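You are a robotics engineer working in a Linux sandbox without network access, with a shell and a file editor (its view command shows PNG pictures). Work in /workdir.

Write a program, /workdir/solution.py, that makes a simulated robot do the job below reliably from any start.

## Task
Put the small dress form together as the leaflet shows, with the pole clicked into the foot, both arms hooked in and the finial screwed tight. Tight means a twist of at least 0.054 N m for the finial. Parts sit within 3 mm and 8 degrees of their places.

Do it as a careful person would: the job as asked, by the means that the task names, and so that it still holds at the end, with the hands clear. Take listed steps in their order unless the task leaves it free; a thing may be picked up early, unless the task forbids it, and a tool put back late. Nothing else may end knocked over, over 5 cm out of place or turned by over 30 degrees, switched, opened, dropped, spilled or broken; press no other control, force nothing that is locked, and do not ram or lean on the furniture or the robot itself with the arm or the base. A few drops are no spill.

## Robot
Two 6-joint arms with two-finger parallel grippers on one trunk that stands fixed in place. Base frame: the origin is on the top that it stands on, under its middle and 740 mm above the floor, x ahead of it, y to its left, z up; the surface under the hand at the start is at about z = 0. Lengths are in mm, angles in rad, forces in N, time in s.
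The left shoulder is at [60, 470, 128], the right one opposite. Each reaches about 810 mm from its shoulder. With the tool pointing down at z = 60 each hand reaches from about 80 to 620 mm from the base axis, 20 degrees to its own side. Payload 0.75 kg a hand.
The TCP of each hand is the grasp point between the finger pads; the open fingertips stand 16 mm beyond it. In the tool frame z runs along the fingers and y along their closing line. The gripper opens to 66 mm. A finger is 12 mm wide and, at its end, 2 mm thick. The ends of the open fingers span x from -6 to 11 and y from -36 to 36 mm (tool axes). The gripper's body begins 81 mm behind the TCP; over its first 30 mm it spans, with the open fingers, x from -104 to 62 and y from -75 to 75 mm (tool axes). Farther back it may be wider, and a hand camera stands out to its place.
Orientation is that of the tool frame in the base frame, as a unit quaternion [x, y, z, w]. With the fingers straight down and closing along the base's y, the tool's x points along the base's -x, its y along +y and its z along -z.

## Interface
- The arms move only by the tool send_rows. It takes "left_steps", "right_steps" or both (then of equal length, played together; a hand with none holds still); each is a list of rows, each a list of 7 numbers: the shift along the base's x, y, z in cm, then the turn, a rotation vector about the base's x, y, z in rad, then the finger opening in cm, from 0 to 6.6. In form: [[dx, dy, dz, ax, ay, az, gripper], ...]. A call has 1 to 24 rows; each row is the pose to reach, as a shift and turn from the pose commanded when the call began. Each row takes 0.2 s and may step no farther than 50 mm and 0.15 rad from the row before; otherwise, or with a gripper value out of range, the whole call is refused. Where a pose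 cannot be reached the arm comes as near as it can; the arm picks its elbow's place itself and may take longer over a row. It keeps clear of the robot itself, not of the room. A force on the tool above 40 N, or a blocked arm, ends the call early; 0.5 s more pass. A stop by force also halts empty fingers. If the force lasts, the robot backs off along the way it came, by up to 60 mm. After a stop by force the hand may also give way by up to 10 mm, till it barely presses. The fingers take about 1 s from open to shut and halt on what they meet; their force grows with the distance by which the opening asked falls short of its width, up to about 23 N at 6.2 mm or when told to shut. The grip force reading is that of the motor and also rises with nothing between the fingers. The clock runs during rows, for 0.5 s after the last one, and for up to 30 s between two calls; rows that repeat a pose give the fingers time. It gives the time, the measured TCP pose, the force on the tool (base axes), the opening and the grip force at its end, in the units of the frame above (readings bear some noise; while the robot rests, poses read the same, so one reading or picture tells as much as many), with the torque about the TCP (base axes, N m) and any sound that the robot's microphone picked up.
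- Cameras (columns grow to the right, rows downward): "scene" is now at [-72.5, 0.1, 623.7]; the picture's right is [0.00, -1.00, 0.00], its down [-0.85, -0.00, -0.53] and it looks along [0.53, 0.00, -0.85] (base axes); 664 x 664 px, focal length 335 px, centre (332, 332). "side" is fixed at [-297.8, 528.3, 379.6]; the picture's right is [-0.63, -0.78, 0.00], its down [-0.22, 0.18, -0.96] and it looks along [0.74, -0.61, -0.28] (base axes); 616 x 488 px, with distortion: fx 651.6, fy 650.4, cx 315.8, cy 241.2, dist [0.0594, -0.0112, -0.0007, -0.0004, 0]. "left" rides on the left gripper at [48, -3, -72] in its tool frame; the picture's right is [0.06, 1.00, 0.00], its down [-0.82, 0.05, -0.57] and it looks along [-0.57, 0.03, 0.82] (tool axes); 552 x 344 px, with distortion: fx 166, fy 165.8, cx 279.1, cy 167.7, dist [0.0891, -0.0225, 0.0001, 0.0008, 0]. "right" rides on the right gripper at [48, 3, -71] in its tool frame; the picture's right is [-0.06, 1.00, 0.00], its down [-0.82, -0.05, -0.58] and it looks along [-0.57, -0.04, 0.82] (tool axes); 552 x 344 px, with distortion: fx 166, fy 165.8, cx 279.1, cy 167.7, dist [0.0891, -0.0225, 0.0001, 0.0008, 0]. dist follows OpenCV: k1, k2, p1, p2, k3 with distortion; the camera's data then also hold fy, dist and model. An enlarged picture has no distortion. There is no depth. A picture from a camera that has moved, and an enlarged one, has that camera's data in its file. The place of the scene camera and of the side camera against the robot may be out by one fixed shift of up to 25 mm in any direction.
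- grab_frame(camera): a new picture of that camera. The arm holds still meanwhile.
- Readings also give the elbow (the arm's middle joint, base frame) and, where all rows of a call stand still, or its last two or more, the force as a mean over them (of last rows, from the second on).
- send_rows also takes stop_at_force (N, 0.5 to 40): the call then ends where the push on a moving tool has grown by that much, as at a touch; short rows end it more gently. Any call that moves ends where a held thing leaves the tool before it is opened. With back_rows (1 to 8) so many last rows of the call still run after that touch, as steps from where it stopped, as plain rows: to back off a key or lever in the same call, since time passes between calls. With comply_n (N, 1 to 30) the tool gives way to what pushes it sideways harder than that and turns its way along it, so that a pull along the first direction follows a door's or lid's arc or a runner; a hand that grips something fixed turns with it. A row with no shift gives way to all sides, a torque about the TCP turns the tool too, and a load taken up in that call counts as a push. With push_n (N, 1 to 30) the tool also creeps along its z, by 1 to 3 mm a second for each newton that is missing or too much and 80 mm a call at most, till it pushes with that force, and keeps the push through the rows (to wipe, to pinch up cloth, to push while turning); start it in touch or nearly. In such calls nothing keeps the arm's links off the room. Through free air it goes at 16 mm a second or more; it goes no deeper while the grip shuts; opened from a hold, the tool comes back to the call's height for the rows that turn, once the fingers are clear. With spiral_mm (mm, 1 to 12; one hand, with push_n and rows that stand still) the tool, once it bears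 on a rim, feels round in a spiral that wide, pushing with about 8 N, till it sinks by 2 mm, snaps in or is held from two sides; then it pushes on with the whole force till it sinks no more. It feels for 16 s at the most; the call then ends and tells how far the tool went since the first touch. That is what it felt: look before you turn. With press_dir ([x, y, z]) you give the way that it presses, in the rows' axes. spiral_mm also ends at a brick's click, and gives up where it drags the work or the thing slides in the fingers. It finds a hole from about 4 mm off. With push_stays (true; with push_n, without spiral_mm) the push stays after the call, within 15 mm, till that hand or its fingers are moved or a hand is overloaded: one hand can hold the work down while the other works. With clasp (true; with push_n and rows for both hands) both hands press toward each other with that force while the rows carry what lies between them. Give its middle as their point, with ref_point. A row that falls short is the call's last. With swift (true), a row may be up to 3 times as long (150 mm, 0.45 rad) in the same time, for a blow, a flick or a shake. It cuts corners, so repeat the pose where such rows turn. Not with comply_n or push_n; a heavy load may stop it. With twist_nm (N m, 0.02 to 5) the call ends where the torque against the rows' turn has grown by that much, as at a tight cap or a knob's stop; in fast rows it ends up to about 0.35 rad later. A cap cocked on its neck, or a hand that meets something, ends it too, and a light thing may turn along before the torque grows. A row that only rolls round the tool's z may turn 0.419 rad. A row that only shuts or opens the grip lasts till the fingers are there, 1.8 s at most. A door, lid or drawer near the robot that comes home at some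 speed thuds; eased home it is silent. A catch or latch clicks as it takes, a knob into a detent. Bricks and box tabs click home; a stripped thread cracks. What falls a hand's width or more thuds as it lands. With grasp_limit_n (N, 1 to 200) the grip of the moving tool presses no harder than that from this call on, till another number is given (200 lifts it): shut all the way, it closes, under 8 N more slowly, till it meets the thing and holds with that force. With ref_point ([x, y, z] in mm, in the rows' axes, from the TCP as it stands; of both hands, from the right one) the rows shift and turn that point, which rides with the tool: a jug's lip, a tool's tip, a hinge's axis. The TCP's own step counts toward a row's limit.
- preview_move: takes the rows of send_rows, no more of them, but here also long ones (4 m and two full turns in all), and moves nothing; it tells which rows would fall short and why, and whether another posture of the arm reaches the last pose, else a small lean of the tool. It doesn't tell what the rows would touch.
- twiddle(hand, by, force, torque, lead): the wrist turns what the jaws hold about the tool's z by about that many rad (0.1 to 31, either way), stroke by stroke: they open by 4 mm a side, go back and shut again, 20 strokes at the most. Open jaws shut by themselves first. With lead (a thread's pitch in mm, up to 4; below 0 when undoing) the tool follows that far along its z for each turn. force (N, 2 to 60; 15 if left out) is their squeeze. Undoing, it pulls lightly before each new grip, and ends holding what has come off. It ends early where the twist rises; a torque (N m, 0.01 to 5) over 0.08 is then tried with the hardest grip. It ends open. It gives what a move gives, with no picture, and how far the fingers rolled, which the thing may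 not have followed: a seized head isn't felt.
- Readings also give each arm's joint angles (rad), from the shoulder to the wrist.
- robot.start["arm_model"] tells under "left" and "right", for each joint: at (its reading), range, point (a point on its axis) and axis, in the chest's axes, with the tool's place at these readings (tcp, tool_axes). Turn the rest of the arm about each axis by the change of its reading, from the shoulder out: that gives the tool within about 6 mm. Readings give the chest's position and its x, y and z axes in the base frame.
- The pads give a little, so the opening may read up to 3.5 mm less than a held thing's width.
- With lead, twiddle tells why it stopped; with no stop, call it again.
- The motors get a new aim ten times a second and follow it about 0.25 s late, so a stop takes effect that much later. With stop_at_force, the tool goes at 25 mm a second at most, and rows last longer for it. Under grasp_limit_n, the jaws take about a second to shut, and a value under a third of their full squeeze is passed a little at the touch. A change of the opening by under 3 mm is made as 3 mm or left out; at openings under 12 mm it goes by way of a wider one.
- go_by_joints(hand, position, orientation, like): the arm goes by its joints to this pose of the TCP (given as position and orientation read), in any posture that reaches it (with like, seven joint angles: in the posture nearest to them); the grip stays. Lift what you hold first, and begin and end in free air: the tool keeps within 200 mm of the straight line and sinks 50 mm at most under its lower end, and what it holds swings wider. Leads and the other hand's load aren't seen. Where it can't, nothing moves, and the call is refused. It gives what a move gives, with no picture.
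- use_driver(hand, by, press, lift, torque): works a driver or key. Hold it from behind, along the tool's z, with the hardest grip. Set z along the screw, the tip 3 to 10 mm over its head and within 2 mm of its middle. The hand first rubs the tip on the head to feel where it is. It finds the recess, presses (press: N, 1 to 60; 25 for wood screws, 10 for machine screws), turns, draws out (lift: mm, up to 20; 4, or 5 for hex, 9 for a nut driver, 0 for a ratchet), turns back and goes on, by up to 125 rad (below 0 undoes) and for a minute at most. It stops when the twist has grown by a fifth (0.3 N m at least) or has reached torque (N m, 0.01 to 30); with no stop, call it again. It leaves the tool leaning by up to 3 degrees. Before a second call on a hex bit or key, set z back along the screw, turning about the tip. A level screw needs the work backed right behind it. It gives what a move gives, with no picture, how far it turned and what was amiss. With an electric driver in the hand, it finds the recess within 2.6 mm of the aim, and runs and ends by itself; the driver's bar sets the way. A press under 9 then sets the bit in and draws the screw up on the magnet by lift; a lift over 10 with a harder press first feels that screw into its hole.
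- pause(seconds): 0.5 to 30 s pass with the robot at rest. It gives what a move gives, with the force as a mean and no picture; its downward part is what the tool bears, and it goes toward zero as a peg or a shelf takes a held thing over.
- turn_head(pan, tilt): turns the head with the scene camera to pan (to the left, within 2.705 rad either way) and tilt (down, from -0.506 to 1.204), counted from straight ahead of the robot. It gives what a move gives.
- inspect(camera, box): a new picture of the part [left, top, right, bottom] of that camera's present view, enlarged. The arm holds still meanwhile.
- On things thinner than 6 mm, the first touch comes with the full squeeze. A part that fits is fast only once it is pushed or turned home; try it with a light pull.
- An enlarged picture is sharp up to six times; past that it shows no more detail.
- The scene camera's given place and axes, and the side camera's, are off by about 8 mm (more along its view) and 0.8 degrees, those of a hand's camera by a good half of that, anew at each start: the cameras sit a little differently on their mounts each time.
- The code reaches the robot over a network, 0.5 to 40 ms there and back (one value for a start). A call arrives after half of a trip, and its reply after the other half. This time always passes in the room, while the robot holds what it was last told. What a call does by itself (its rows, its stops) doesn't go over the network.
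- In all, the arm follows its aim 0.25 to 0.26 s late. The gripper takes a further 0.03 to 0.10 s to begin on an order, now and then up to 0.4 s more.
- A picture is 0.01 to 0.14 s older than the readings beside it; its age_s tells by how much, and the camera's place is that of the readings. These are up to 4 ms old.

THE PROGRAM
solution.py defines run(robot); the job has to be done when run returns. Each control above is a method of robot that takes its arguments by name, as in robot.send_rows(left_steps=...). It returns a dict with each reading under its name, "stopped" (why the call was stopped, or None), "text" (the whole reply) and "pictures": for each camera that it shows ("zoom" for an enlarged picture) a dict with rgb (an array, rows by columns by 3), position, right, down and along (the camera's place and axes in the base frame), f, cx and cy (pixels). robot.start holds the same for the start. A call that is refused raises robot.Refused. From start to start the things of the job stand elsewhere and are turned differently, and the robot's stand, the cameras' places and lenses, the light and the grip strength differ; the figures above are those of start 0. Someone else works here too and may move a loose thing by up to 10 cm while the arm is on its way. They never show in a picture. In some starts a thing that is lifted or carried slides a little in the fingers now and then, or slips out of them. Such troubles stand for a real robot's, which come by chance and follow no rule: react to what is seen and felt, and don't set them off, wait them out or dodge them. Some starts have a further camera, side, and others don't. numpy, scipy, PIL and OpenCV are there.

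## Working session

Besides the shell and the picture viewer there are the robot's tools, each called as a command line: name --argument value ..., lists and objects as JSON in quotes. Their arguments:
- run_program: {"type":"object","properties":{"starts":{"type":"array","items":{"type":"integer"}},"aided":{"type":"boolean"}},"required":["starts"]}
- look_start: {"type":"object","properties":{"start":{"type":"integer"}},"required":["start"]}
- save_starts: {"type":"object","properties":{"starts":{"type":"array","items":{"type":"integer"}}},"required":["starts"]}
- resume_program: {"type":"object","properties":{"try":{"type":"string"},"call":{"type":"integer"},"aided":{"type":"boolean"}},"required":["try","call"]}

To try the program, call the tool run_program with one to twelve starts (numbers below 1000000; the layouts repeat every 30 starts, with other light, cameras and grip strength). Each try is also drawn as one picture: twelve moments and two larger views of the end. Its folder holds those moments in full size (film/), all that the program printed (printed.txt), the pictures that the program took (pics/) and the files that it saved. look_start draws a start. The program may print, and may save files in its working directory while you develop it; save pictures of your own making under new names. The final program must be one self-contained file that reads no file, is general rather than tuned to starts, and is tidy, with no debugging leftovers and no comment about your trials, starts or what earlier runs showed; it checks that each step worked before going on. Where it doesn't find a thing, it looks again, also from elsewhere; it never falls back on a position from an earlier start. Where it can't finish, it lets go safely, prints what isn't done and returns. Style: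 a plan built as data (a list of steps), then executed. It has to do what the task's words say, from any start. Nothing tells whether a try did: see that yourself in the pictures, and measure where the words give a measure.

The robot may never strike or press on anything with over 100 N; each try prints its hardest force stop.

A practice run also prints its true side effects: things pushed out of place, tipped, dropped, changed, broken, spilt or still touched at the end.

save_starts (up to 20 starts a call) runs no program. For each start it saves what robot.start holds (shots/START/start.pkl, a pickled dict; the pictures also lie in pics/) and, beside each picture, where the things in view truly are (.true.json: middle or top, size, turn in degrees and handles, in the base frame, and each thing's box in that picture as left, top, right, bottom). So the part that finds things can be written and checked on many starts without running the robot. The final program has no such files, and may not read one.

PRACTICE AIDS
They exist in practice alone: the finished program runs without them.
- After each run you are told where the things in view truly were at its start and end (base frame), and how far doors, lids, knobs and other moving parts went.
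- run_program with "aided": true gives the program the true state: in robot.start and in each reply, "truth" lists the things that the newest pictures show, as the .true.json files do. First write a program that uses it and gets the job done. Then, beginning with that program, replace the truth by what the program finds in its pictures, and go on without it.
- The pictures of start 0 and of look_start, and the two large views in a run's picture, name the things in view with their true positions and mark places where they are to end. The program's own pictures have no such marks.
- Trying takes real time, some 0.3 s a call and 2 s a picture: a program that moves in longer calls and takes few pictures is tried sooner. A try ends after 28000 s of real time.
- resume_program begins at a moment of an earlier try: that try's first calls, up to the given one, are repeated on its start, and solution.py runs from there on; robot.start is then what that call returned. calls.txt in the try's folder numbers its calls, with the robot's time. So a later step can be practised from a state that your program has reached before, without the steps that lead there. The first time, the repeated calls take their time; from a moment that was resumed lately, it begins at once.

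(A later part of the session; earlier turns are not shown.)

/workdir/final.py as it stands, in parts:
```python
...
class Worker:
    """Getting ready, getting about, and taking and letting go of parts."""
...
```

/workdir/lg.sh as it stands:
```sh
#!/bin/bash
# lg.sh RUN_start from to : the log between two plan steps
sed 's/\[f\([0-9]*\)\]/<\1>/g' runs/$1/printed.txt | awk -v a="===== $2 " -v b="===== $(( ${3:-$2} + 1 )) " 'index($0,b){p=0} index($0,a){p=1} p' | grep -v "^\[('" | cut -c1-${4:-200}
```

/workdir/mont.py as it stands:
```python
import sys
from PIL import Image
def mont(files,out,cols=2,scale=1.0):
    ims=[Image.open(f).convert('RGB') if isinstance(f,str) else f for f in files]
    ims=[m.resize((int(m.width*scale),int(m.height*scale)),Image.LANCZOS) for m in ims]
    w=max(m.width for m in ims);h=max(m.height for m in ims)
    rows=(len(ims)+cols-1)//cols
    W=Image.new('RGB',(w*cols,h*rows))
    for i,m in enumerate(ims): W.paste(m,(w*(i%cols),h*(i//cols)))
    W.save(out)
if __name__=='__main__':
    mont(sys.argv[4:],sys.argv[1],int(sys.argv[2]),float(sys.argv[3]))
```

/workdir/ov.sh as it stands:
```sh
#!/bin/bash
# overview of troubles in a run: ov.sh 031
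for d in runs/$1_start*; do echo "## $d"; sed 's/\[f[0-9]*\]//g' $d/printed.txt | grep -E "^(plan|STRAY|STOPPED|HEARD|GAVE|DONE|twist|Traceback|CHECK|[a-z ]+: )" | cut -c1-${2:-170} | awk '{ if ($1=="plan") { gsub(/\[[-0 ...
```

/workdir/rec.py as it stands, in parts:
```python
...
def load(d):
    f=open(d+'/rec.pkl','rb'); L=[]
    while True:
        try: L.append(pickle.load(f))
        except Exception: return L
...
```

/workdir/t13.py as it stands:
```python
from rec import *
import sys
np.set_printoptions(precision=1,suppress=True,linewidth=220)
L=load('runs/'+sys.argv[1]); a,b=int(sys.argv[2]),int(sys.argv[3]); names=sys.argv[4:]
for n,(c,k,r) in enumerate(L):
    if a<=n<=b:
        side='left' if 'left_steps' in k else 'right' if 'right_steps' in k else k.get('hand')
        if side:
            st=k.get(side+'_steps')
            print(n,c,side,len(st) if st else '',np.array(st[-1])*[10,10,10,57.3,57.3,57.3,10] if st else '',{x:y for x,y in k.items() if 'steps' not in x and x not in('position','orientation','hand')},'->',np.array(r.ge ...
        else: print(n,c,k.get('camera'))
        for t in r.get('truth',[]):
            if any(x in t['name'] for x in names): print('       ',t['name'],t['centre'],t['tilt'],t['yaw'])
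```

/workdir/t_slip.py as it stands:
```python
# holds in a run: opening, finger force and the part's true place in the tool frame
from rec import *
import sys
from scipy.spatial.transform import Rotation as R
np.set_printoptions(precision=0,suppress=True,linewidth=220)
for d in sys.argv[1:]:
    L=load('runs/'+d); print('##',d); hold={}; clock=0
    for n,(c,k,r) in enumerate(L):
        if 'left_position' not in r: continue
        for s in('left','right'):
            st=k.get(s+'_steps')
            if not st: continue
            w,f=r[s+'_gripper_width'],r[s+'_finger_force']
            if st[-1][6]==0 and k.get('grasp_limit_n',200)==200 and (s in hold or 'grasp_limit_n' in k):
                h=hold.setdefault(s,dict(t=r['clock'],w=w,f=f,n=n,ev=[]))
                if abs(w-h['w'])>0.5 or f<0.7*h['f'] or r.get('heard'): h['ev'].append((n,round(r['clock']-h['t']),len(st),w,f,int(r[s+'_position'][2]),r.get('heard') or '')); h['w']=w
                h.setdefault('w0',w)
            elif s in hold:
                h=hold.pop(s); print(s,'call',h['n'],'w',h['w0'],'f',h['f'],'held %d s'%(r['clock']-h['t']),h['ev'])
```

```bash
cd /workdir && python3 - <<'E'
from mont import mont
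from PIL import Image
mont([Image.open('runs/031_start5/fit%03d.jpg'%k) for k in (54,55,56,71)],'m1.png',2,0.75)
E
python3 t13.py 031_start5 515 560 pole shoulder foot | cut -c1-220 | awk '{ if ($0 ~ /^   /) { if ($0!=last[$1]) print; last[$1]=$0 } else print }' | grep -v "inspect"
```

```text
515 send_rows left 2 [0. 0. 0. 0. 0. 0. 0.] {'grasp_limit_n': 200} -> [357.5 309.8  32.5] F [-7.6  4.3 -0.4] w 49.4 22.4  
        shoulder block [352.0, 315.0, 23.0] 0 135.0
        square pole [331.0, 10.0, 138.0] 0 179.0
        dress form foot [331.0, 10.0, 32.0] 0 -91.0
516 send_rows left 9 [-0.7  1.  49.8 -0.3 -0.5 -0.3  0. ] {} -> [357.5 308.7  76. ] F [-1.5  1.4 -9.2] w 49.4 21.7  
        shoulder block [352.0, 314.0, 67.0] 0 135.0
519 send_rows left 24 [  31.  -195.6  215.1  -35.2  -27.3   97.1    0. ] {} -> [394.7 110.1 281.8] F [ 1.5  0.6 -6.6] w 49.3 22.1  
        shoulder block [397.0, 104.0, 272.0] 38 -118.0
520 send_rows left 20 [-64.3 -94.7  -7.6 -14.   38.4  30.7   0. ] {} -> [329.1  19.6 293.5] F [-10.6  13.3  -8.5] w 49.3 22.2  
        shoulder block [329.0, 12.0, 285.0] 0 -90.0
523 send_rows left 1 [-3.4  3.6 -2.  -0.6 -1.4  0.1  0. ] {} -> [329.2  18.1 280.3] F [ 14.  -14.9   8.7] w 49.3 21.8  
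        shoulder block [329.0, 10.0, 272.0] 0 -90.0
524 send_rows left 1 [-0.4 -0.1  0.1 -0.1  0.1  0.3  0. ] {} -> [328.8  18.  279.9] F [ 9.3 -9.7  4.3] w 49.3 21.8  
527 send_rows left 1 [-0.1 -0.1 -3.4  0.  -0.3 -0.3  0. ] {} -> [329.1  17.1 275.2] F [ 14.3 -15.9   9.4] w 49.3 21.5  
        shoulder block [329.0, 9.0, 267.0] 0 -90.0
528 send_rows left 1 [ 0.8  0.6 -2.4 -0.4  0.4  0.2  0. ] {} -> [328.9  17.1 271.5] F [ 15.1 -18.1   9.7] w 49.3 21.8  
        shoulder block [329.0, 9.0, 263.0] 0 -90.0
529 send_rows left 1 [-0.6  1.3 -3.7  0.3  0.3 -0.1  0. ] {} -> [328.7  18.7 267.8] F [ 15.3 -18.1   9.4] w 49.3 22.1  
        shoulder block [329.0, 11.0, 259.0] 0 -90.0
530 send_rows left 1 [ 0.  -3.8 -7.2  0.1  0.1 -0.1  0. ] {} -> [328.8  18.5 265.5] F [ 12.3 -14.1   7.9] w 49.3 22.3  
        shoulder block [329.0, 11.0, 257.0] 0 -90.0
531 send_rows left 1 [ 0.  -0.2 -5.3  0.4  0.2  0.3  0. ] {} -> [328.7  18.  263.4] F [ 9.9 -7.6  5.9] w 49.3 22.0  
        shoulder block [329.0, 10.0, 255.0] 0 -90.0
532 send_rows left 1 [ 0.7 -1.8 -8.3  0.6  0.4 -0.5  0. ] {} -> [328.6  18.  263.4] F [ 6.7 -4.   8.5] w 49.3 21.7  
533 send_rows left 2 [ 0.5 -0.4 -5.  -0.1  0.1  0.1  0. ] {} -> [329.   17.2 263.4] F [ 6.1 -5.6 12.4] w 49.3 22.1  
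        shoulder block [329.0, 9.0, 255.0] 0 -90.0
534 send_rows left 2 [-1.2  1.5 -4.   0.7  0.2 -0.3  0. ] {} -> [328.9  17.1 263.2] F [13.  -9.8 17.6] w 49.3 21.9  
535 send_rows left 3 [ 0.   0.4 -3.2  0.3 -0.  -0.   0. ] {} -> [328.8  17.1 263.2] F [ 11.1 -10.8  17.3] w 49.3 22.2  
536 send_rows left 4 [-0.   0.3 -3.   0.3  0.1  0.   0. ] {} -> [328.7  17.3 263.2] F [ 12.7 -14.   20.4] w 49.3 21.8  
        shoulder block [328.0, 9.0, 255.0] 1 -90.0
537 send_rows left 1 [ 2.6 -0.4 24.  -3.  -1.9  0.6  0. ] {} -> [328.7  17.4 263.2] F [ 0.8 -0.7 -1.8] w 49.3 22.1  
        shoulder block [329.0, 9.0, 255.0] 1 -90.0
538 send_rows left 2 [ 1.8 -1.2  2.3  0.6  0.3  0.   0. ] {} -> [329.4  17.9 270.7] F [-11.3  14.9 -10. ] w 49.3 21.9  
        shoulder block [329.0, 10.0, 263.0] 1 -90.0
541 send_rows left 1 [-1.2  0.5 -0.9 -0.1  1.3  0.2  0. ] {} -> [328.6  18.  271. ] F [-9.8 11.1 -9.7] w 49.3 21.9  
        shoulder block [329.0, 10.0, 263.0] 0 -90.0
542 send_rows left 1 [-1.2 -0.1 -1.5  0.2 -0.  -0.5  0. ] {} -> [328.7  18.3 271.5] F [-3.3  4.2 -2.2] w 49.3 22.0  
543 send_rows left 1 [-1.   0.5 -3.6  0.7  0.   0.1  0. ] {} -> [328.7  19.  270.3] F [-5.2  9.  -5. ] w 49.3 21.8  
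        shoulder block [329.0, 11.0, 262.0] 0 -90.0
544 send_rows left 1 [-0.4 -0.9  4.2 -0.7 -0.3  0.2  0. ] {} -> [328.7  19.  269.9] F [-2.7  7.9 -2.6] w 49.3 21.6  
        shoulder block [329.0, 11.0, 261.0] 0 -90.0
545 send_rows left 1 [-1.   0.1  1.8 -0.3 -0.1 -0.4  0. ] {} -> [328.7  18.5 270.2] F [ 6.  -3.7  5.6] w 49.3 22.3  
        shoulder block [329.0, 11.0, 262.0] 0 -90.0
546 send_rows left 1 [-1.   0.9  0.1  0.1  0.3  0.1  0. ] {} -> [328.7  18.3 269.6] F [ 8.9 -7.6  7.8] w 49.3 21.5  
        shoulder block [329.0, 10.0, 261.0] 0 -90.0
549 send_rows left 1 [-0.5  0.5  5.5 -0.1 -0.6  0.   0. ] {} -> [328.3  18.6 269.4] F [ 0.2  3.4 -6.4] w 49.3 22.3  
        shoulder block [328.0, 11.0, 261.0] 0 -90.0
550 send_rows left 1 [ 0.1 -0.9 -0.1 -0.1 -0.   0.1  0. ] {} -> [328.5  18.7 269.4] F [ 0.2  3.1 -5.4] w 49.3 21.8  
551 send_rows left 1 [-1.2 -0.9 -0.6 -0.   0.4 -0.1  0. ] {} -> [328.5  18.7 269.5] F [-1.4  7.7 -7.6] w 49.3 21.8  
552 send_rows left 1 [-0.6 -0.3 -1.2  0.  -0.1 -0.4  0. ] {} -> [328.4  18.6 269.5] F [-1.8  7.  -7.8] w 49.3 22.0  
553 send_rows left 1 [-0.3  0.5  0.4 -0.1  0.   0.   0. ] {} -> [328.3  18.5 269.5] F [ 0.6  4.3 -3.5] w 49.3 21.9  
554 send_rows left 1 [ 0.2  0.  -0.6  0.   0.2 -0.   0. ] {} -> [328.   18.1 269.3] F [ 7.3 -4.5  4. ] w 49.3 21.6  
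        shoulder block [328.0, 10.0, 261.0] 0 -90.0
        square pole [330.0, 10.0, 138.0] 0 179.0
557 send_rows left 1 [-1.3 -0.1  2.5 -0.1  0.1  0.3  0. ] {} -> [327.2  18.1 269.3] F [ 0.5  1.1 -5.4] w 49.3 21.8  
        shoulder block [327.0, 10.0, 261.0] 0 -90.0
        square pole [330.0, 10.0, 139.0] 0 179.0
560 send_rows left 1 [-1.3  1.  -1.5 -0.4 -0.3  0.1  0. ] {} -> [327.3  17.6 265.4] F [ 15.7 -15.1   8.6] w 49.3 21.3  
        shoulder block [327.0, 10.0, 257.0] 0 -90.0
```

View /workdir/m1.png

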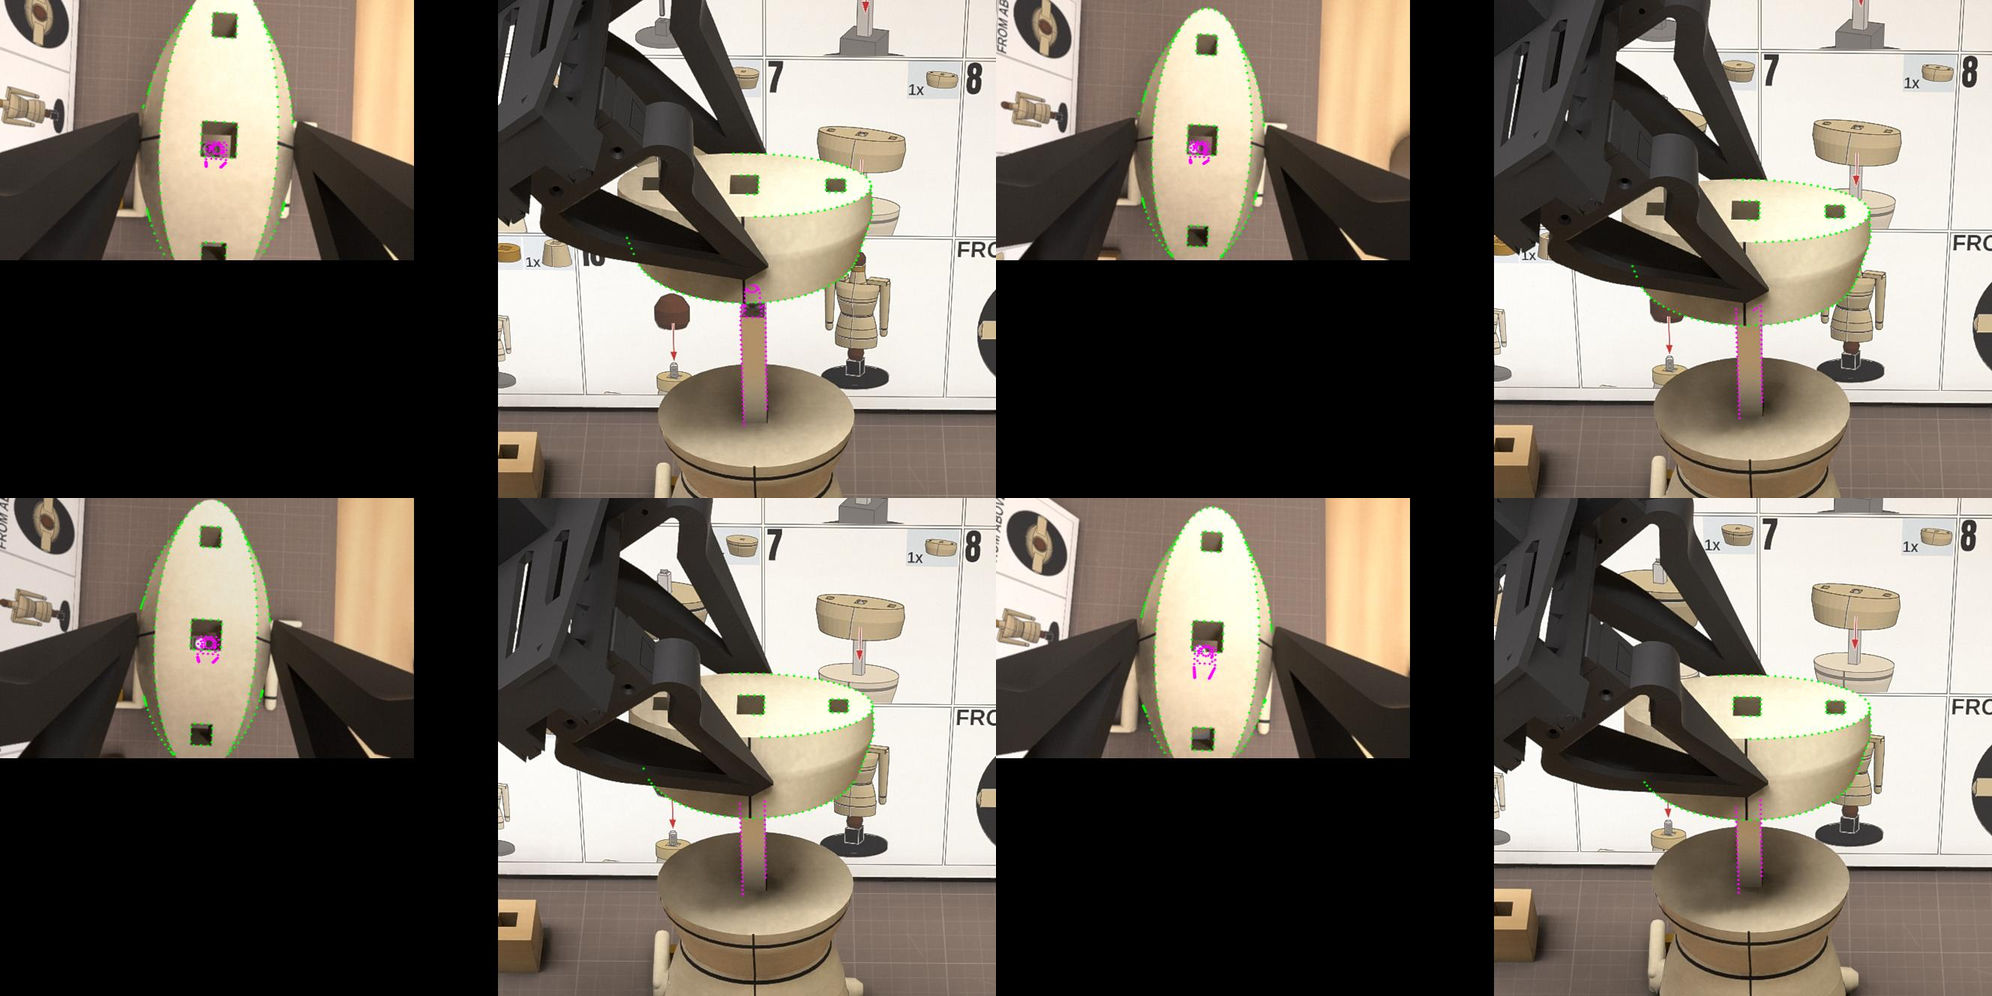

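```bash
cd /workdir && ./lg.sh 031_start8 10 11 | head -90
```

```text
===== 10 slide on the shoulder block call 357 cpu 67 real 663
form 0 0.8 [0.1, 0.1, -0.0, -0.0, 0.1, 0.8]
plan shoulder block [('left', 'goal', 56, [0.01, -0.71, -0.71])]
spot shoulder block 0.95 [-0.1, 0.1, -0.0, 0.1, 0.1, 0.0] [-0.4, -0.3, -0.6]
<36>spot shoulder block 0.98 [-0.0, -0.3, -0.0, -0.0, 0.0, -0.0] [-0.0, -0.7, -0.6]
<37>take shoulder block opening 48.8 56.0
regard shoulder block 0.96 [-0.1, 1.1, 0.3, -0.1, -0.1, -0.1] [-0.0, -0.3, 0.0]
<38>regard shoulder block 0.96 [-1.0, 0.2, 0.4, -0.1, 0.0, -0.0] [0.9, -0.5, -0.3]
regard pole 0.92 [-0.0, 0.0, 0.0, 0.0, -0.0, -0.0] [0.9, -0.5, -0.3]
<39>line up 0 [1.4, -0.2, -10.7] 0.4
regard shoulder block 0.96 [-0.1, -0.4, 1.3, 0.0, -0.0, 0.0] [1.0, -0.1, -1.6]
regard pole 0.95 [0.1, 0.1, 0.0, 0.0, -0.0, 0.0] [1.0, -0.1, -1.6]
<40>sink 52 [-0.4, 0.3, 53.2, -0.0, 0.2, 0.2] [1.7, -4.3, 6.8]
sink -3 [-0.7, -0.7, 1.6, -0.6, 0.0, 0.1] [2.3, -1.9, 12.3]
regard shoulder block 0.92 [0.9, 0.2, -2.1, 1.1, 0.0, -0.0] [0.1, -0.2, 0.4]
<41>sits shoulder block 0.91 [-0.0, 0.2, -0.1, -0.0, 0.0, 0.1]
<42>STATE p11 call 405
===== 11 hook in the first arm call 405 cpu 69 real 746
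form 0 0.81 [0.2, -0.1, -0.1, -0.1, 0.0, -0.1]
plan padded arm [('left', 'air', 43, [-0.33, -0.93, -0.13]), ('right', 'goal', 16, [0.72, 0.27, -0.64])]
spot padded arm 0.94 [0.7, 0.1, 0.2, 0.4, 0.3, -0.1] [-0.0, 0.2, -1.1]
<43>spot padded arm 0.95 [0.0, 0.0, -0.1, -1.2, -0.7, 0.1] [0.1, 0.0, -1.7]
<44>take padded arm opening 41.9 43.0
regard padded arm 0.96 [0.1, -1.4, 1.3, -0.4, -0.2, -0.5] [0.3, 0.4, 0.7]
<45>spot padded arm 0.9 [-1.8, 0.7, 1.7, -0.5, 0.3, 0.5] [1.4, -0.5, -1.4]
<46>spot padded arm 0.91 [0.3, 0.1, -0.0, -0.5, -0.0, -0.6] [0.8, 0.3, -1.3]
<47>take padded arm opening 15.0 16.0
regard padded arm 0.95 [-0.7, -0.7, 0.6, 0.5, -0.2, 0.6] [0.4, 0.3, -0.6]
<48>regard padded arm 0.87 [0.7, -0.6, 0.1, -0.3, 0.4, 0.4] [-0.1, 0.2, -0.1]
regard shoulder block 0.96 [-0.1, 1.4, -0.0, -0.1, -0.0, -1.2] [-0.1, 0.2, -0.1]
<49>line up 0 [-8.2, 4.3, -13.6] 1.69
regard padded arm 0.88 [-0.6, 0.2, 0.4, 0.1, -0.6, -0.0] [-0.4, -0.1, -1.0]
regard shoulder block 0.91 [0.5, 0.3, 0.0, -0.1, -0.1, -2.3] [-0.4, -0.1, -1.0]
<50>line up 1 [1.3, 0.1, -1.7] 0.5
regard padded arm 0.85 [-0.3, -0.2, -0.3, 0.0, -0.1, 0.3] [0.1, 0.4, -0.4]
regard shoulder block 0.91 [0.1, 0.3, 0.0, 0.1, -0.0, 0.1] [0.1, 0.4, -0.4]
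<51>sink 2 [0.3, -0.6, 15.2, 0.9, -0.4, -0.1] [-4.0, -1.6, 20.3]
regard padded arm 0.81 [0.7, -0.2, -0.1, 0.4, 0.4, 1.0] [-0.8, 0.3, -0.1]
regard shoulder block 0.87 [-0.3, -1.1, 0.0, 0.0, -0.0, 2.4] [-0.8, 0.3, -0.1]
<52>line up 0 [1.4, -1.1, 5.1] 0.59
regard padded arm 0.85 [-0.2, 0.1, 0.0, -0.3, -0.1, -1.1] [-0.7, 0.1, -0.5]
regard shoulder block 0.9 [0.5, 0.1, 0.0, -0.1, 0.1, 1.3] [-0.7, 0.1, -0.5]
<53>line up 1 [1.7, -0.4, 0.6] 0.36
regard padded arm 0.9 [0.6, 0.0, -0.7, -0.1, 1.5, -0.4] [-0.8, -0.0, 0.2]
regard shoulder block 0.89 [-0.1, 0.2, 0.0, -0.1, 0.1, 2.8] [-0.8, -0.0, 0.2]
<54>line up 2 [1.5, 0.0, 1.0] 0.57
regard padded arm 0.93 [0.3, 0.0, -0.4, -0.1, 0.2, -0.4] [-1.0, -0.1, 0.5]
regard shoulder block 0.88 [-0.0, -0.1, 0.0, -0.0, 0.0, 1.8] [-1.0, -0.1, 0.5]
<55>line up 3 [1.2, -0.0, 1.5] 0.26
sink 2 [0.6, 0.2, 15.0, 0.9, -0.3, 0.2] [-2.6, -0.8, 12.7]
regard padded arm 0.89 [0.0, 0.2, -0.0, -0.2, -0.9, 0.2] [0.5, 0.4, -0.2]
regard shoulder block 0.88 [1.3, -0.6, 0.0, -0.1, -0.0, 2.7] [0.5, 0.4, -0.2]
<56>line up 0 [1.5, -0.8, 4.6] 0.57
regard padded arm 0.86 [0.0, 0.0, 0.1, 0.1, 0.8, -0.2] [-0.9, -0.2, 0.5]
regard shoulder block 0.89 [0.4, 0.2, 0.0, -0.0, 0.0, 1.4] [-0.9, -0.2, 0.5]
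<57>line up 1 [1.4, -0.2, 0.6] 1.42
regard padded arm 0.89 [-1.2, 0.1, 1.1, 0.1, -1.0, 0.9] [-0.1, -0.3, -0.6]
regard shoulder block 0.87 [0.5, -0.1, 0.1, -0.0, -0.0, -0.2] [-0.1, -0.3, -0.6]
<58>line up 2 [0.6, 0.8, -3.6] 0.55
regard padded arm 0.92 [0.3, -0.3, 0.3, -0.1, -0.5, -0.4] [-0.3, 0.1, -0.9]
regard shoulder block 0.89 [-0.4, 0.3, -0.0, -0.0, 0.0, 0.5] [-0.3, 0.1, -0.9]
<59>line up 3 [-1.1, 0.4, -0.2] 0.45
sink 4 [0.9, -0.8, 15.0, 0.9, -0.2, -0.4] [-3.5, -3.7, 13.3]
regard padded arm 0.92 [0.1, -0.1, -0.9, 0.3, 0.7, -0.2] [-0.8, -0.1, 0.2]
regard shoulder block 0.87 [0.3, -0.9, -0.0, 0.0, 0.0, -0.1] [-0.8, -0.1, 0.2]
<60>line up 0 [-0.5, -0.5, 6.1] 0.58
regard padded arm 0.91 [-0.9, -0.2, 0.6, 0.1, -1.2, 0.2] [-0.5, -0.0, -0.6]
regard shoulder block 0.89 [0.4, 0.7, 0.1, -0.0, -0.0, 0.0] [-0.5, -0.0, -0.6]
<61>line up 1 [0.7, 0.4, -1.3] 0.34
regard padded arm 0.91 [-0.5, 0.3, 0.5, 0.0, -0.2, -0.3] [-0.2, -0.4, -1.2]
regard shoulder block 0.9 [-0.0, 0.7, 0.1, -0.1, -0.0, -0.3] [-0.2, -0.4, -1.2]
<62>sink 3 [0.6, 0.1, 16.6, 0.7, -0.5, -0.0] [-2.7, -12.4, 10.6]
regard padded arm 0.91 [0.2, -0.2, 0.0, 0.0, 0.1, -0.2] [-0.3, -0.2, -1.2]
regard shoulder block 0.91 [-0.1, 1.6, 0.0, -0.1, -0.0, 1.1] [-0.3, -0.2, -1.2]
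<63>sink 5 [1.2, -1.6, 16.4, 1.0, -0.3, -0.4] [-0.1, -2.2, 11.4]
regard padded arm 0.91 [-0.2, 0.3, 0.2, 0.0, -0.2, -0.0] [-0.2, -0.5, -1.4]
regard shoulder block 0.85 [0.2, -2.2, -0.0, 0.0, 0.0, -0.1] [-0.2, -0.5, -1.4]
<64>line up 0 [-1.2, 0.6, 2.1] 0.55
regard padded arm 0.9 [-0.1, -0.2, 0.2, 0.0, -0.1, -0.1] [-0.1, -0.4, -1.6]
regard shoulder block 0.89 [0.2, 0.5, 0.0, -0.0, -0.0, -1.0] [-0.1, -0.4, -1.6]
<65>sink 10 [0.6, -0.2, 21.7, 1.1, 0.1, 0.0] [-1.0, -3.2, 10.3]
regard padded arm 0.9 [0.1, 0.0, -0.0, -0.1, -0.1, 0.0] [-0.2, -0.3, -1.6]
regard shoulder block 0.91 [0.0, -0.0, 0.0, 0.0, -0.0, 0.7] [-0.2, -0.3, -1.6]
<66>line up 0 [-0.8, 0.7, -0.7] 0.55
regard padded arm 0.91 [-0.0, 0.1, 0.1, 0.1, -0.0, -0.1] [-0.2, -0.4, -1.6]
regard shoulder block 0.9 [0.0, 1.1, 0.0, -0.1, 0.0, -0.4] [-0.2, -0.4, -1.6]
<67>sink 3 [0.4, 0.1, 15.8, 0.6, -0.1, -0.1] [0.9, -2.6, 9.3]
regard padded arm 0.88 [0.0, -0.1, -0.3, -0.1, 0.3, 0.1] [-0.3, -0.3, -1.4]
regard shoulder block 0.93 [-0.0, 0.6, 0.0, -0.1, 0.0, 0.7] [-0.3, -0.3, -1.4]
<68>sink 5 [-0.2, -1.2, 16.1, 0.9, -0.1, 0.0] [-0.8, -0.8, 8.1]
```

```bash
cd /workdir && python3 - <<'E'
from mont import mont
from PIL import Image
mont([Image.open('runs/031_start8/fit%03d.jpg'%k) for k in (51,52,59,68)],'m1.png',2,0.75)
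E
python3 t13.py 031_start8 450 500 padded shoulder foot | cut -c1-220 | awk '{ if ($0 ~ /^   /) { k=$1 (($3 ~ /^\[13/)?"a":"b"); if ($0!=last[k]) print; last[k]=$0 } else print }' | grep -v "inspect" | head -80
```

```text
450 send_rows right 24 [  -3.5  -75.5 -121.8  -41.1  -24.1  -70.1    0. ] {} -> [270.8 -79.4 210.2] F [0.4 1.1 6.7] w 15.0 25.1  
        shoulder block [230.0, 10.0, 197.0] 0 91.0
        padded arm [130.0, 8.0, 17.0] 88 0.0
        padded arm [279.0, -66.0, 214.0] 10 -90.0
        dress form foot [230.0, 10.0, 32.0] 0 -90.0
451 send_rows right 7 [-46.8  30.3 -24.    4.1  -8.9   0.7   0. ] {} -> [230.4 -51.  190.1] F [ 2.2 -3.   8.9] w 15.0 25.6  
        shoulder block [230.0, 11.0, 197.0] 0 89.0
        padded arm [238.0, -36.0, 198.0] 0 -90.0
454 send_rows right 1 [-3.6  4.8 -2.5  0.6 -0.5 -1.7  0. ] {} -> [228.9 -49.8 189.7] F [  4.  -19.8   4.1] w 15.0 24.7  
        shoulder block [230.0, 12.0, 197.0] 0 88.0
        padded arm [237.0, -35.0, 198.0] 2 -92.0
        dress form foot [230.0, 10.0, 32.0] 1 -90.0
455 send_rows right 1 [ -4.5  -1.2 -10.1  -1.3   0.8   0.9   0. ] {} -> [221.2 -47.2 179.7] F [-0.8 -2.4  7.1] w 15.0 24.9  
        shoulder block [230.0, 12.0, 197.0] 0 86.0
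        padded arm [228.0, -32.0, 187.0] 0 -91.0
456 send_rows right 1 [ 3.9  1.6  6.3  0.5 -0.6 -0.5  0. ] {} -> [220.1 -47.6 177. ] F [ -1.  -19.7   0. ] w 15.0 24.8  
        shoulder block [230.0, 11.0, 197.0] 0 86.0
        padded arm [227.0, -33.0, 184.0] 1 -91.0
        dress form foot [230.0, 10.0, 32.0] 0 -90.0
457 send_rows right 1 [-0.1 -0.1 12.9  2.5  0.2 -0.   0. ] {} -> [219.8 -46.4 177.7] F [ -1.6 -11.1  -0.2] w 15.0 25.3  
        shoulder block [230.0, 12.0, 197.0] 1 86.0
        padded arm [227.0, -32.0, 185.0] 0 -91.0
458 send_rows right 1 [ 0.9 -3.1 -3.  -0.5 -0.1 -0.1  0. ] {} -> [219.8 -45.8 178. ] F [-1.   5.4 -0.3] w 15.0 24.9  
        padded arm [227.0, -31.0, 186.0] 0 -91.0
        dress form foot [230.0, 10.0, 32.0] 1 -90.0
459 send_rows right 1 [ 1.5 -1.6  1.3 -0.2 -0.3 -0.3  0. ] {} -> [220.3 -46.9 177.8] F [ 0.2 10.1 -0.3] w 15.0 24.7  
        shoulder block [230.0, 12.0, 197.0] 1 87.0
        padded arm [228.0, -32.0, 185.0] 0 -91.0
        dress form foot [230.0, 10.0, 32.0] 0 -90.0
462 send_rows right 1 [ -4.2   5.  -12.7  -0.9   1.   -2.3   0. ] {} -> [219.7 -47.9 177.3] F [  0.9 -19.5  -0.5] w 15.0 25.4  
        shoulder block [230.0, 11.0, 197.0] 0 86.0
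        padded arm [227.0, -33.0, 185.0] 0 -94.0
463 send_rows right 1 [ 2.3  1.2 -0.6 -0.   0.1  0.3  0. ] {} -> [220.  -46.3 176.9] F [ -1.5 -14.5   2.5] w 15.0 25.0  
        shoulder block [230.0, 12.0, 198.0] 0 88.0
        padded arm [228.0, -32.0, 185.0] 0 -93.0
        dress form foot [230.0, 10.0, 32.0] 1 -90.0
466 send_rows right 1 [ 0.9 -1.9 -4.1 -0.3 -0.1 -0.5  0. ] {} -> [220.7 -46.5 173.5] F [ -2.3 -20.5   1.4] w 15.0 25.2  
        shoulder block [230.0, 11.0, 197.0] 1 90.0
        padded arm [229.0, -32.0, 181.0] 0 -94.0
        dress form foot [230.0, 10.0, 32.0] 0 -90.0
467 send_rows right 1 [-1.3 -0.4 -5.1 -0.3 -0.2  0.5  0. ] {} -> [221.1 -45.1 172.2] F [-2.  -1.7 10.1] w 15.0 25.1  
        shoulder block [230.0, 12.0, 197.0] 1 91.0
        padded arm [229.0, -30.0, 180.0] 0 -94.0
        dress form foot [230.0, 10.0, 32.0] 1 -90.0
468 send_rows right 2 [-0.3 -2.2 -4.  -0.5  0.4 -0.4  0. ] {} -> [221.1 -46.7 169.8] F [-1.6 -2.1  9.6] w 15.0 25.4  
        shoulder block [230.0, 11.0, 196.0] 1 90.0
        padded arm [229.0, -32.0, 178.0] 0 -94.0
        dress form foot [230.0, 10.0, 32.0] 0 -90.0
469 send_rows right 2 [ 0.2  2.6 -0.9  0.4  0.2  0.3  0. ] {} -> [221.1 -46.4 169.6] F [-2.  -9.2  8.5] w 15.0 24.8  
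        shoulder block [230.0, 11.0, 196.0] 0 90.0
        padded arm [229.0, -32.0, 177.0] 1 -94.0
470 send_rows right 2 [-0.5 -1.5 -5.  -0.4  0.1 -0.   0. ] {} -> [221.3 -46.4 169.3] F [-0.5 -1.7 14.1] w 15.0 24.6  
        shoulder block [230.0, 11.0, 196.0] 1 91.0
471 send_rows right 3 [ 0.1 -0.1 -2.9 -0.3  0.1  0.1  0. ] {} -> [221.2 -46.2 169.1] F [-2.4 -2.9 17.8] w 15.0 24.8  
472 send_rows right 4 [ 0.5 -0.3 -2.9 -0.2  0.1 -0.1  0. ] {} -> [221.3 -46.1 169. ] F [-4.  -1.6 20.3] w 15.0 24.6  
473 send_rows right 1 [ 0.8  1.7 21.8  2.9 -1.1 -0.3  0. ] {} -> [221.3 -46.4 169.1] F [ 0.7 -7.8  0.3] w 15.0 25.0  
474 send_rows right 2 [-0.1 -0.4 16.   0.9  0.  -0.2  0. ] {} -> [219.7 -46.1 171.2] F [ 1.3 -2.3 -2.7] w 15.0 25.3  
        shoulder block [230.0, 11.0, 197.0] 0 90.0
        padded arm [228.0, -31.0, 179.0] 0 -94.0
477 send_rows right 1 [ 2.3 -3.3 -2.3 -1.6 -0.5  1.9  0. ] {} -> [219.5 -45.9 173. ] F [ 0.8 17.5  0. ] w 15.0 24.9  
        shoulder block [230.0, 11.0, 197.0] 0 89.0
        padded arm [227.0, -31.0, 181.0] 1 -92.0
478 send_rows right 1 [ 0.9 -0.3  3.6  0.4  0.2 -0.5  0. ] {} -> [221.  -47.6 174.5] F [-1.9  5.7 -0.4] w 15.0 25.4  
        shoulder block [230.0, 11.0, 197.0] 0 90.0
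        padded arm [229.0, -33.0, 182.0] 1 -92.0
479 send_rows right 1 [ 0.6  1.6  3.5  0.6 -0.5 -0.2  0. ] {} -> [221.4 -47.2 175.6] F [-1.2 -0.2 -2.6] w 15.0 25.3  
        padded arm [229.0, -32.0, 183.0] 1 -92.0
480 send_rows right 1 [-0.1 -1.9 -2.5 -0.2  0.1 -0.   0. ] {} -> [221.6 -47.2 176. ] F [-1.8 12.1 -0.4] w 15.0 24.8  
        shoulder block [230.0, 11.0, 197.0] 1 91.0
        padded arm [229.0, -32.0, 184.0] 0 -92.0
483 send_rows right 1 [ 2.5 -0.2 -1.5 -0.1  0.   2.8  0. ] {} -> [224.  -47.1 176.2] F [-1.5 14.   0.2] w 15.0 25.1  
        shoulder block [230.0, 11.0, 197.0] 0 93.0
        padded arm [231.0, -32.0, 184.0] 0 -90.0
484 send_rows right 1 [-0.5  1.2  2.3  0.5  0.6 -0.3  0. ] {} -> [223.3 -47.2 175.6] F [-1.  -3.7 -2.2] w 15.0 25.1  
        shoulder block [230.0, 11.0, 197.0] 0 92.0
        padded arm [231.0, -32.0, 183.0] 0 -90.0
485 send_rows right 1 [ 0.7 -0.2 -2.7 -0.5 -0.5 -0.3  0. ] {} -> [223.9 -47.3 176.4] F [-0.8 -1.3 -0.2] w 15.0 24.9  
        shoulder block [230.0, 11.0, 197.0] 1 93.0
        padded arm [231.0, -32.0, 184.0] 0 -90.0
488 send_rows right 1 [ 3.5 -1.3  1.6  0.  -1.6  3.7  0. ] {} -> [226.3 -45.9 177.2] F [-2.4 13.9 -0.2] w 15.0 24.6  
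```

View /workdir/m1.png

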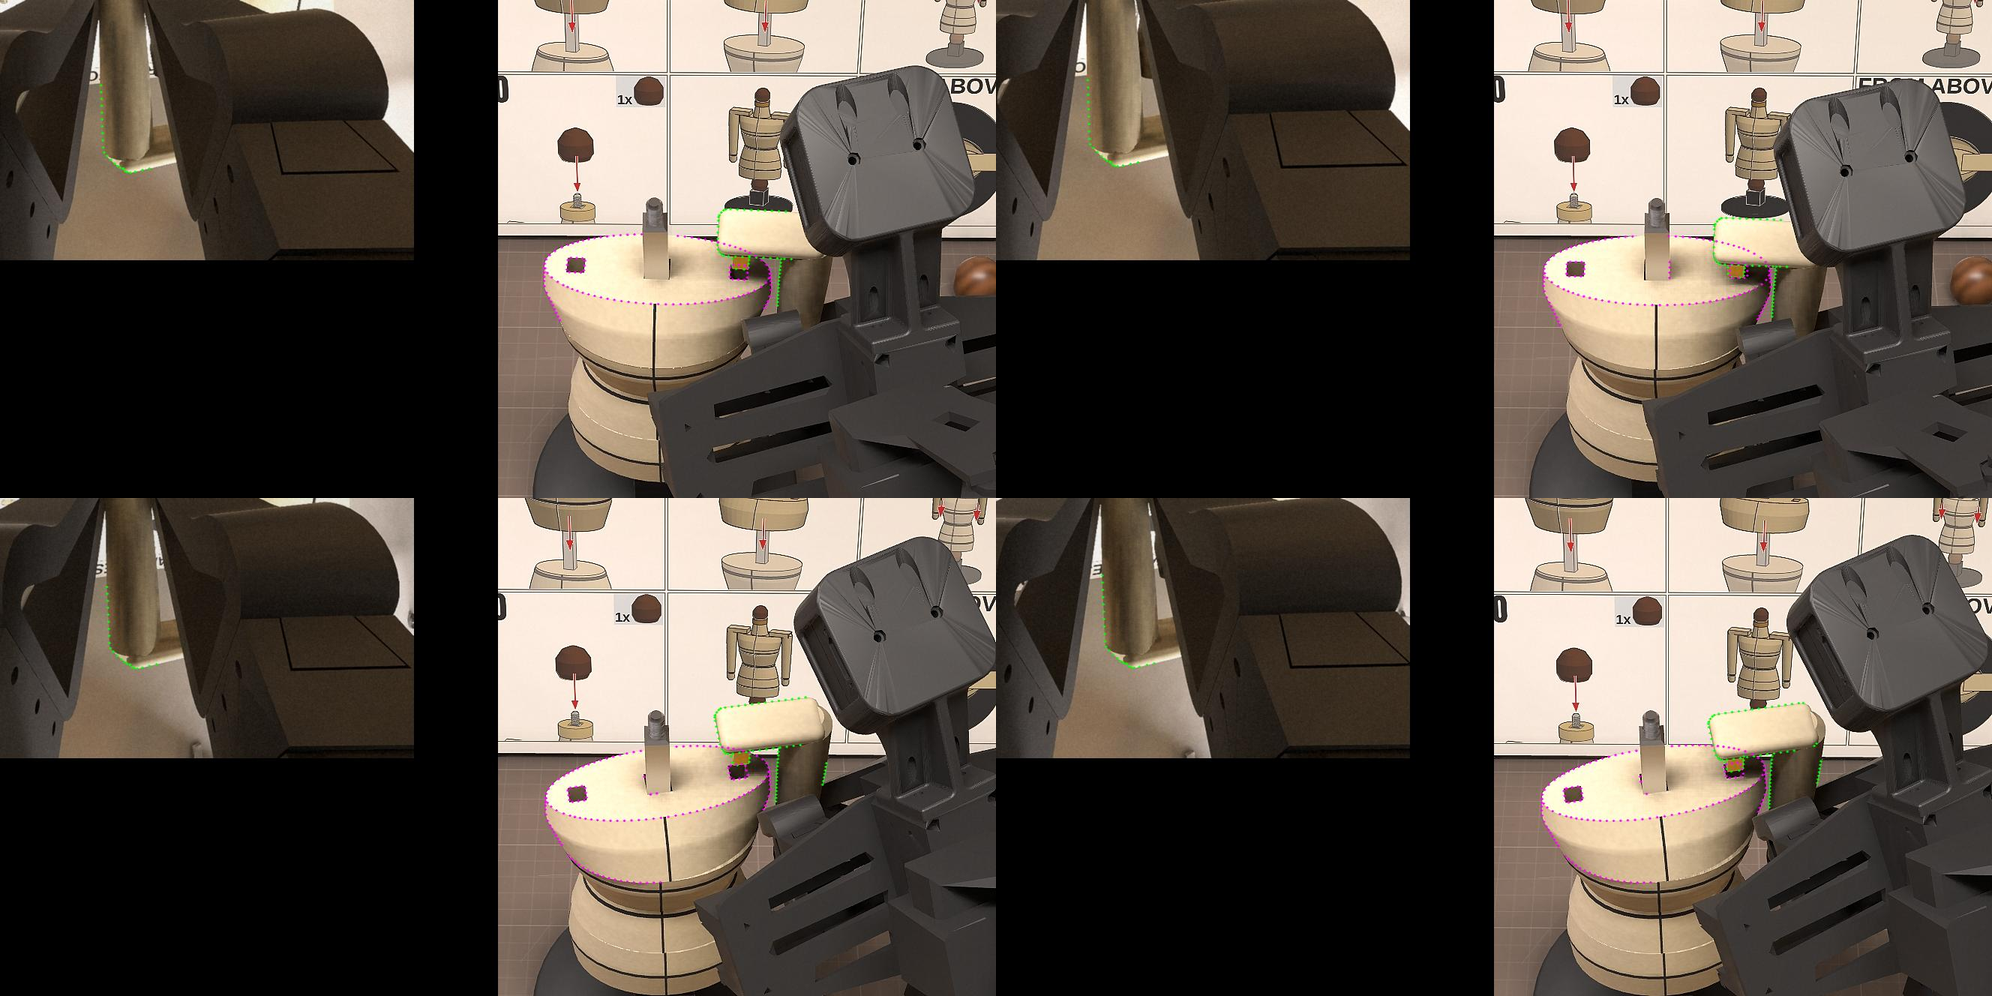

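```bash
cd /workdir && python3 - <<'E'
from mont import mont
from PIL import Image
mont([Image.open('runs/031_start%d/fit%03d.jpg'%k) for k in ((5,3),(5,5),(12,3),(2,3))],'m1.png',2,0.75)
E
```

```text
(no output)
```

View /workdir/m1.png

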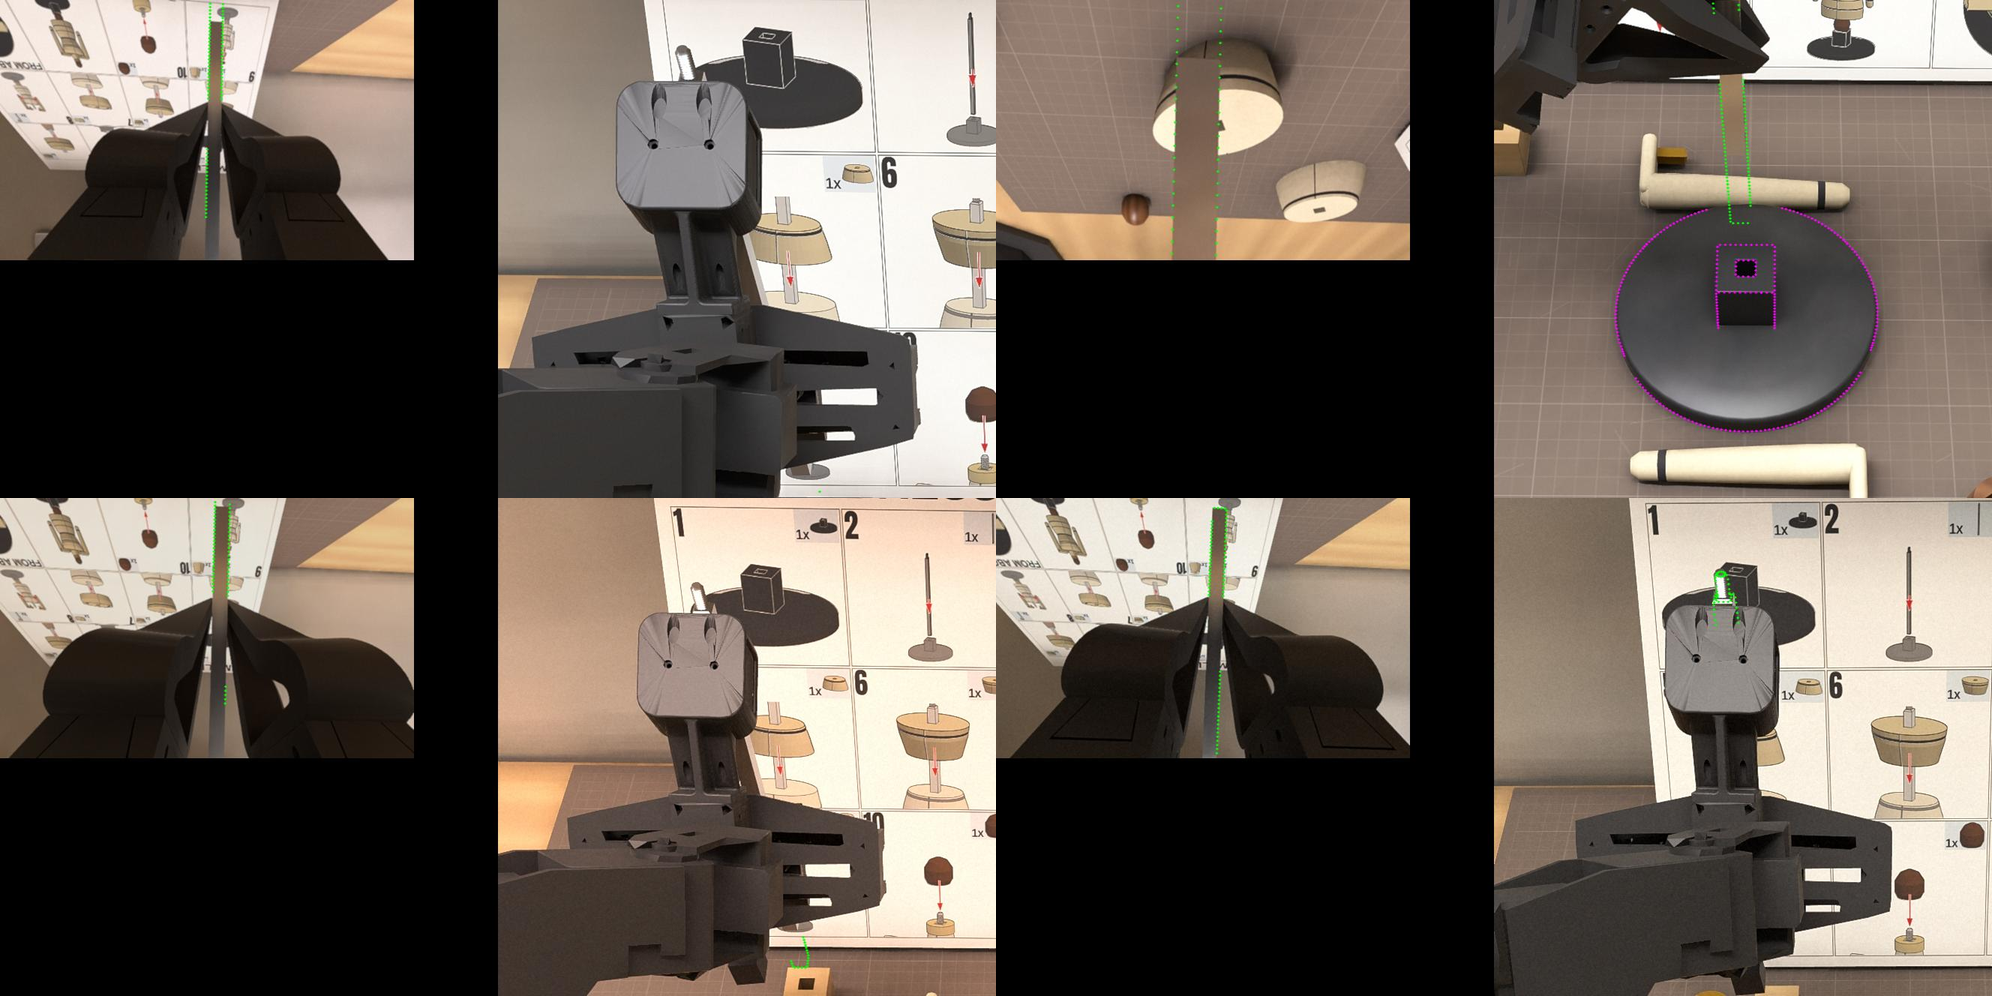

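```bash
cd /workdir && cp -r src src_ctx7a
python3 - <<'E'
from rec import *
for d in sorted(glob.glob('runs/03[01]_start*')+glob.glob('runs/029_start*')):
    L=load(d); z={}; out=[]
    for n,(c,k,r) in enumerate(L):
        if 'left_position' not in r: continue
        for s in('left','right'):
            if k.get('push_n') and s+'_steps' in k: out.append((k['push_n'],round(z[s]-r[s+'_position'][2],1),r.get('heard') or ''))
            z[s]=r[s+'_position'][2]
    print(d,out)
E
```

```text
runs/029_start1 [(8, -0.5, ''), (11, 0.1, ''), (14, 0.1, ''), (17, 0.8, ''), (20, 6.7, 'snap')]
runs/029_start2 []
runs/029_start3 [(8, -0.2, ''), (11, 0.4, ''), (14, 0.4, ''), (17, 0.7, ''), (20, 6.4, 'snap')]
runs/030_start2 [(8, -0.7, ''), (10, 1.2, 'snap')]
runs/030_start3 [(8, -1.3, ''), (10, 1.1, 'snap')]
runs/030_start7 [(8, 0.0, ''), (10, 1.4, ''), (14, 11.3, ''), (18, 0.3, ''), (22, 38.6, ''), (26, 72.7, ''), (30, 66.6, '')]
runs/031_start11 [(8, 30.0, '')]
runs/031_start12 [(8, 9.6, ''), (10, 0.5, ''), (14, 1.4, 'snap')]
runs/031_start2 [(8, -1.1, ''), (11, 0.2, ''), (14, 3.1, 'snap')]
runs/031_start21 [(8, 0.1, ''), (11, 0.2, ''), (14, 0.1, ''), (17, 0.1, ''), (20, 4.3, ''), (10, -0.2, ''), (14, 0.4, ''), (18, 3.0, ''), (22, 0.6, ''), (26, 1.5, ''), (30, 0.4, ''), (10, 1.5, 'snap')]
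runs/031_start4 [(8, 0.6, ''), (11, 0.1, ''), (14, 0.2, ''), (17, 0.6, ''), (20, 3.3, ''), (10, 0.9, ''), (14, 0.2, ''), (18, 0.3, ''), (22, 3.5, ''), (26, -0.1, 'snap')]
runs/031_start5 [(8, 0.0, ''), (11, 0.3, ''), (14, 0.0, ''), (17, 8.4, 'snap')]
runs/031_start7 [(8, 0.4, ''), (11, 0.2, ''), (14, 0.3, ''), (17, 3.7, ''), (20, 6.9, 'snap')]
runs/031_start8 []
```

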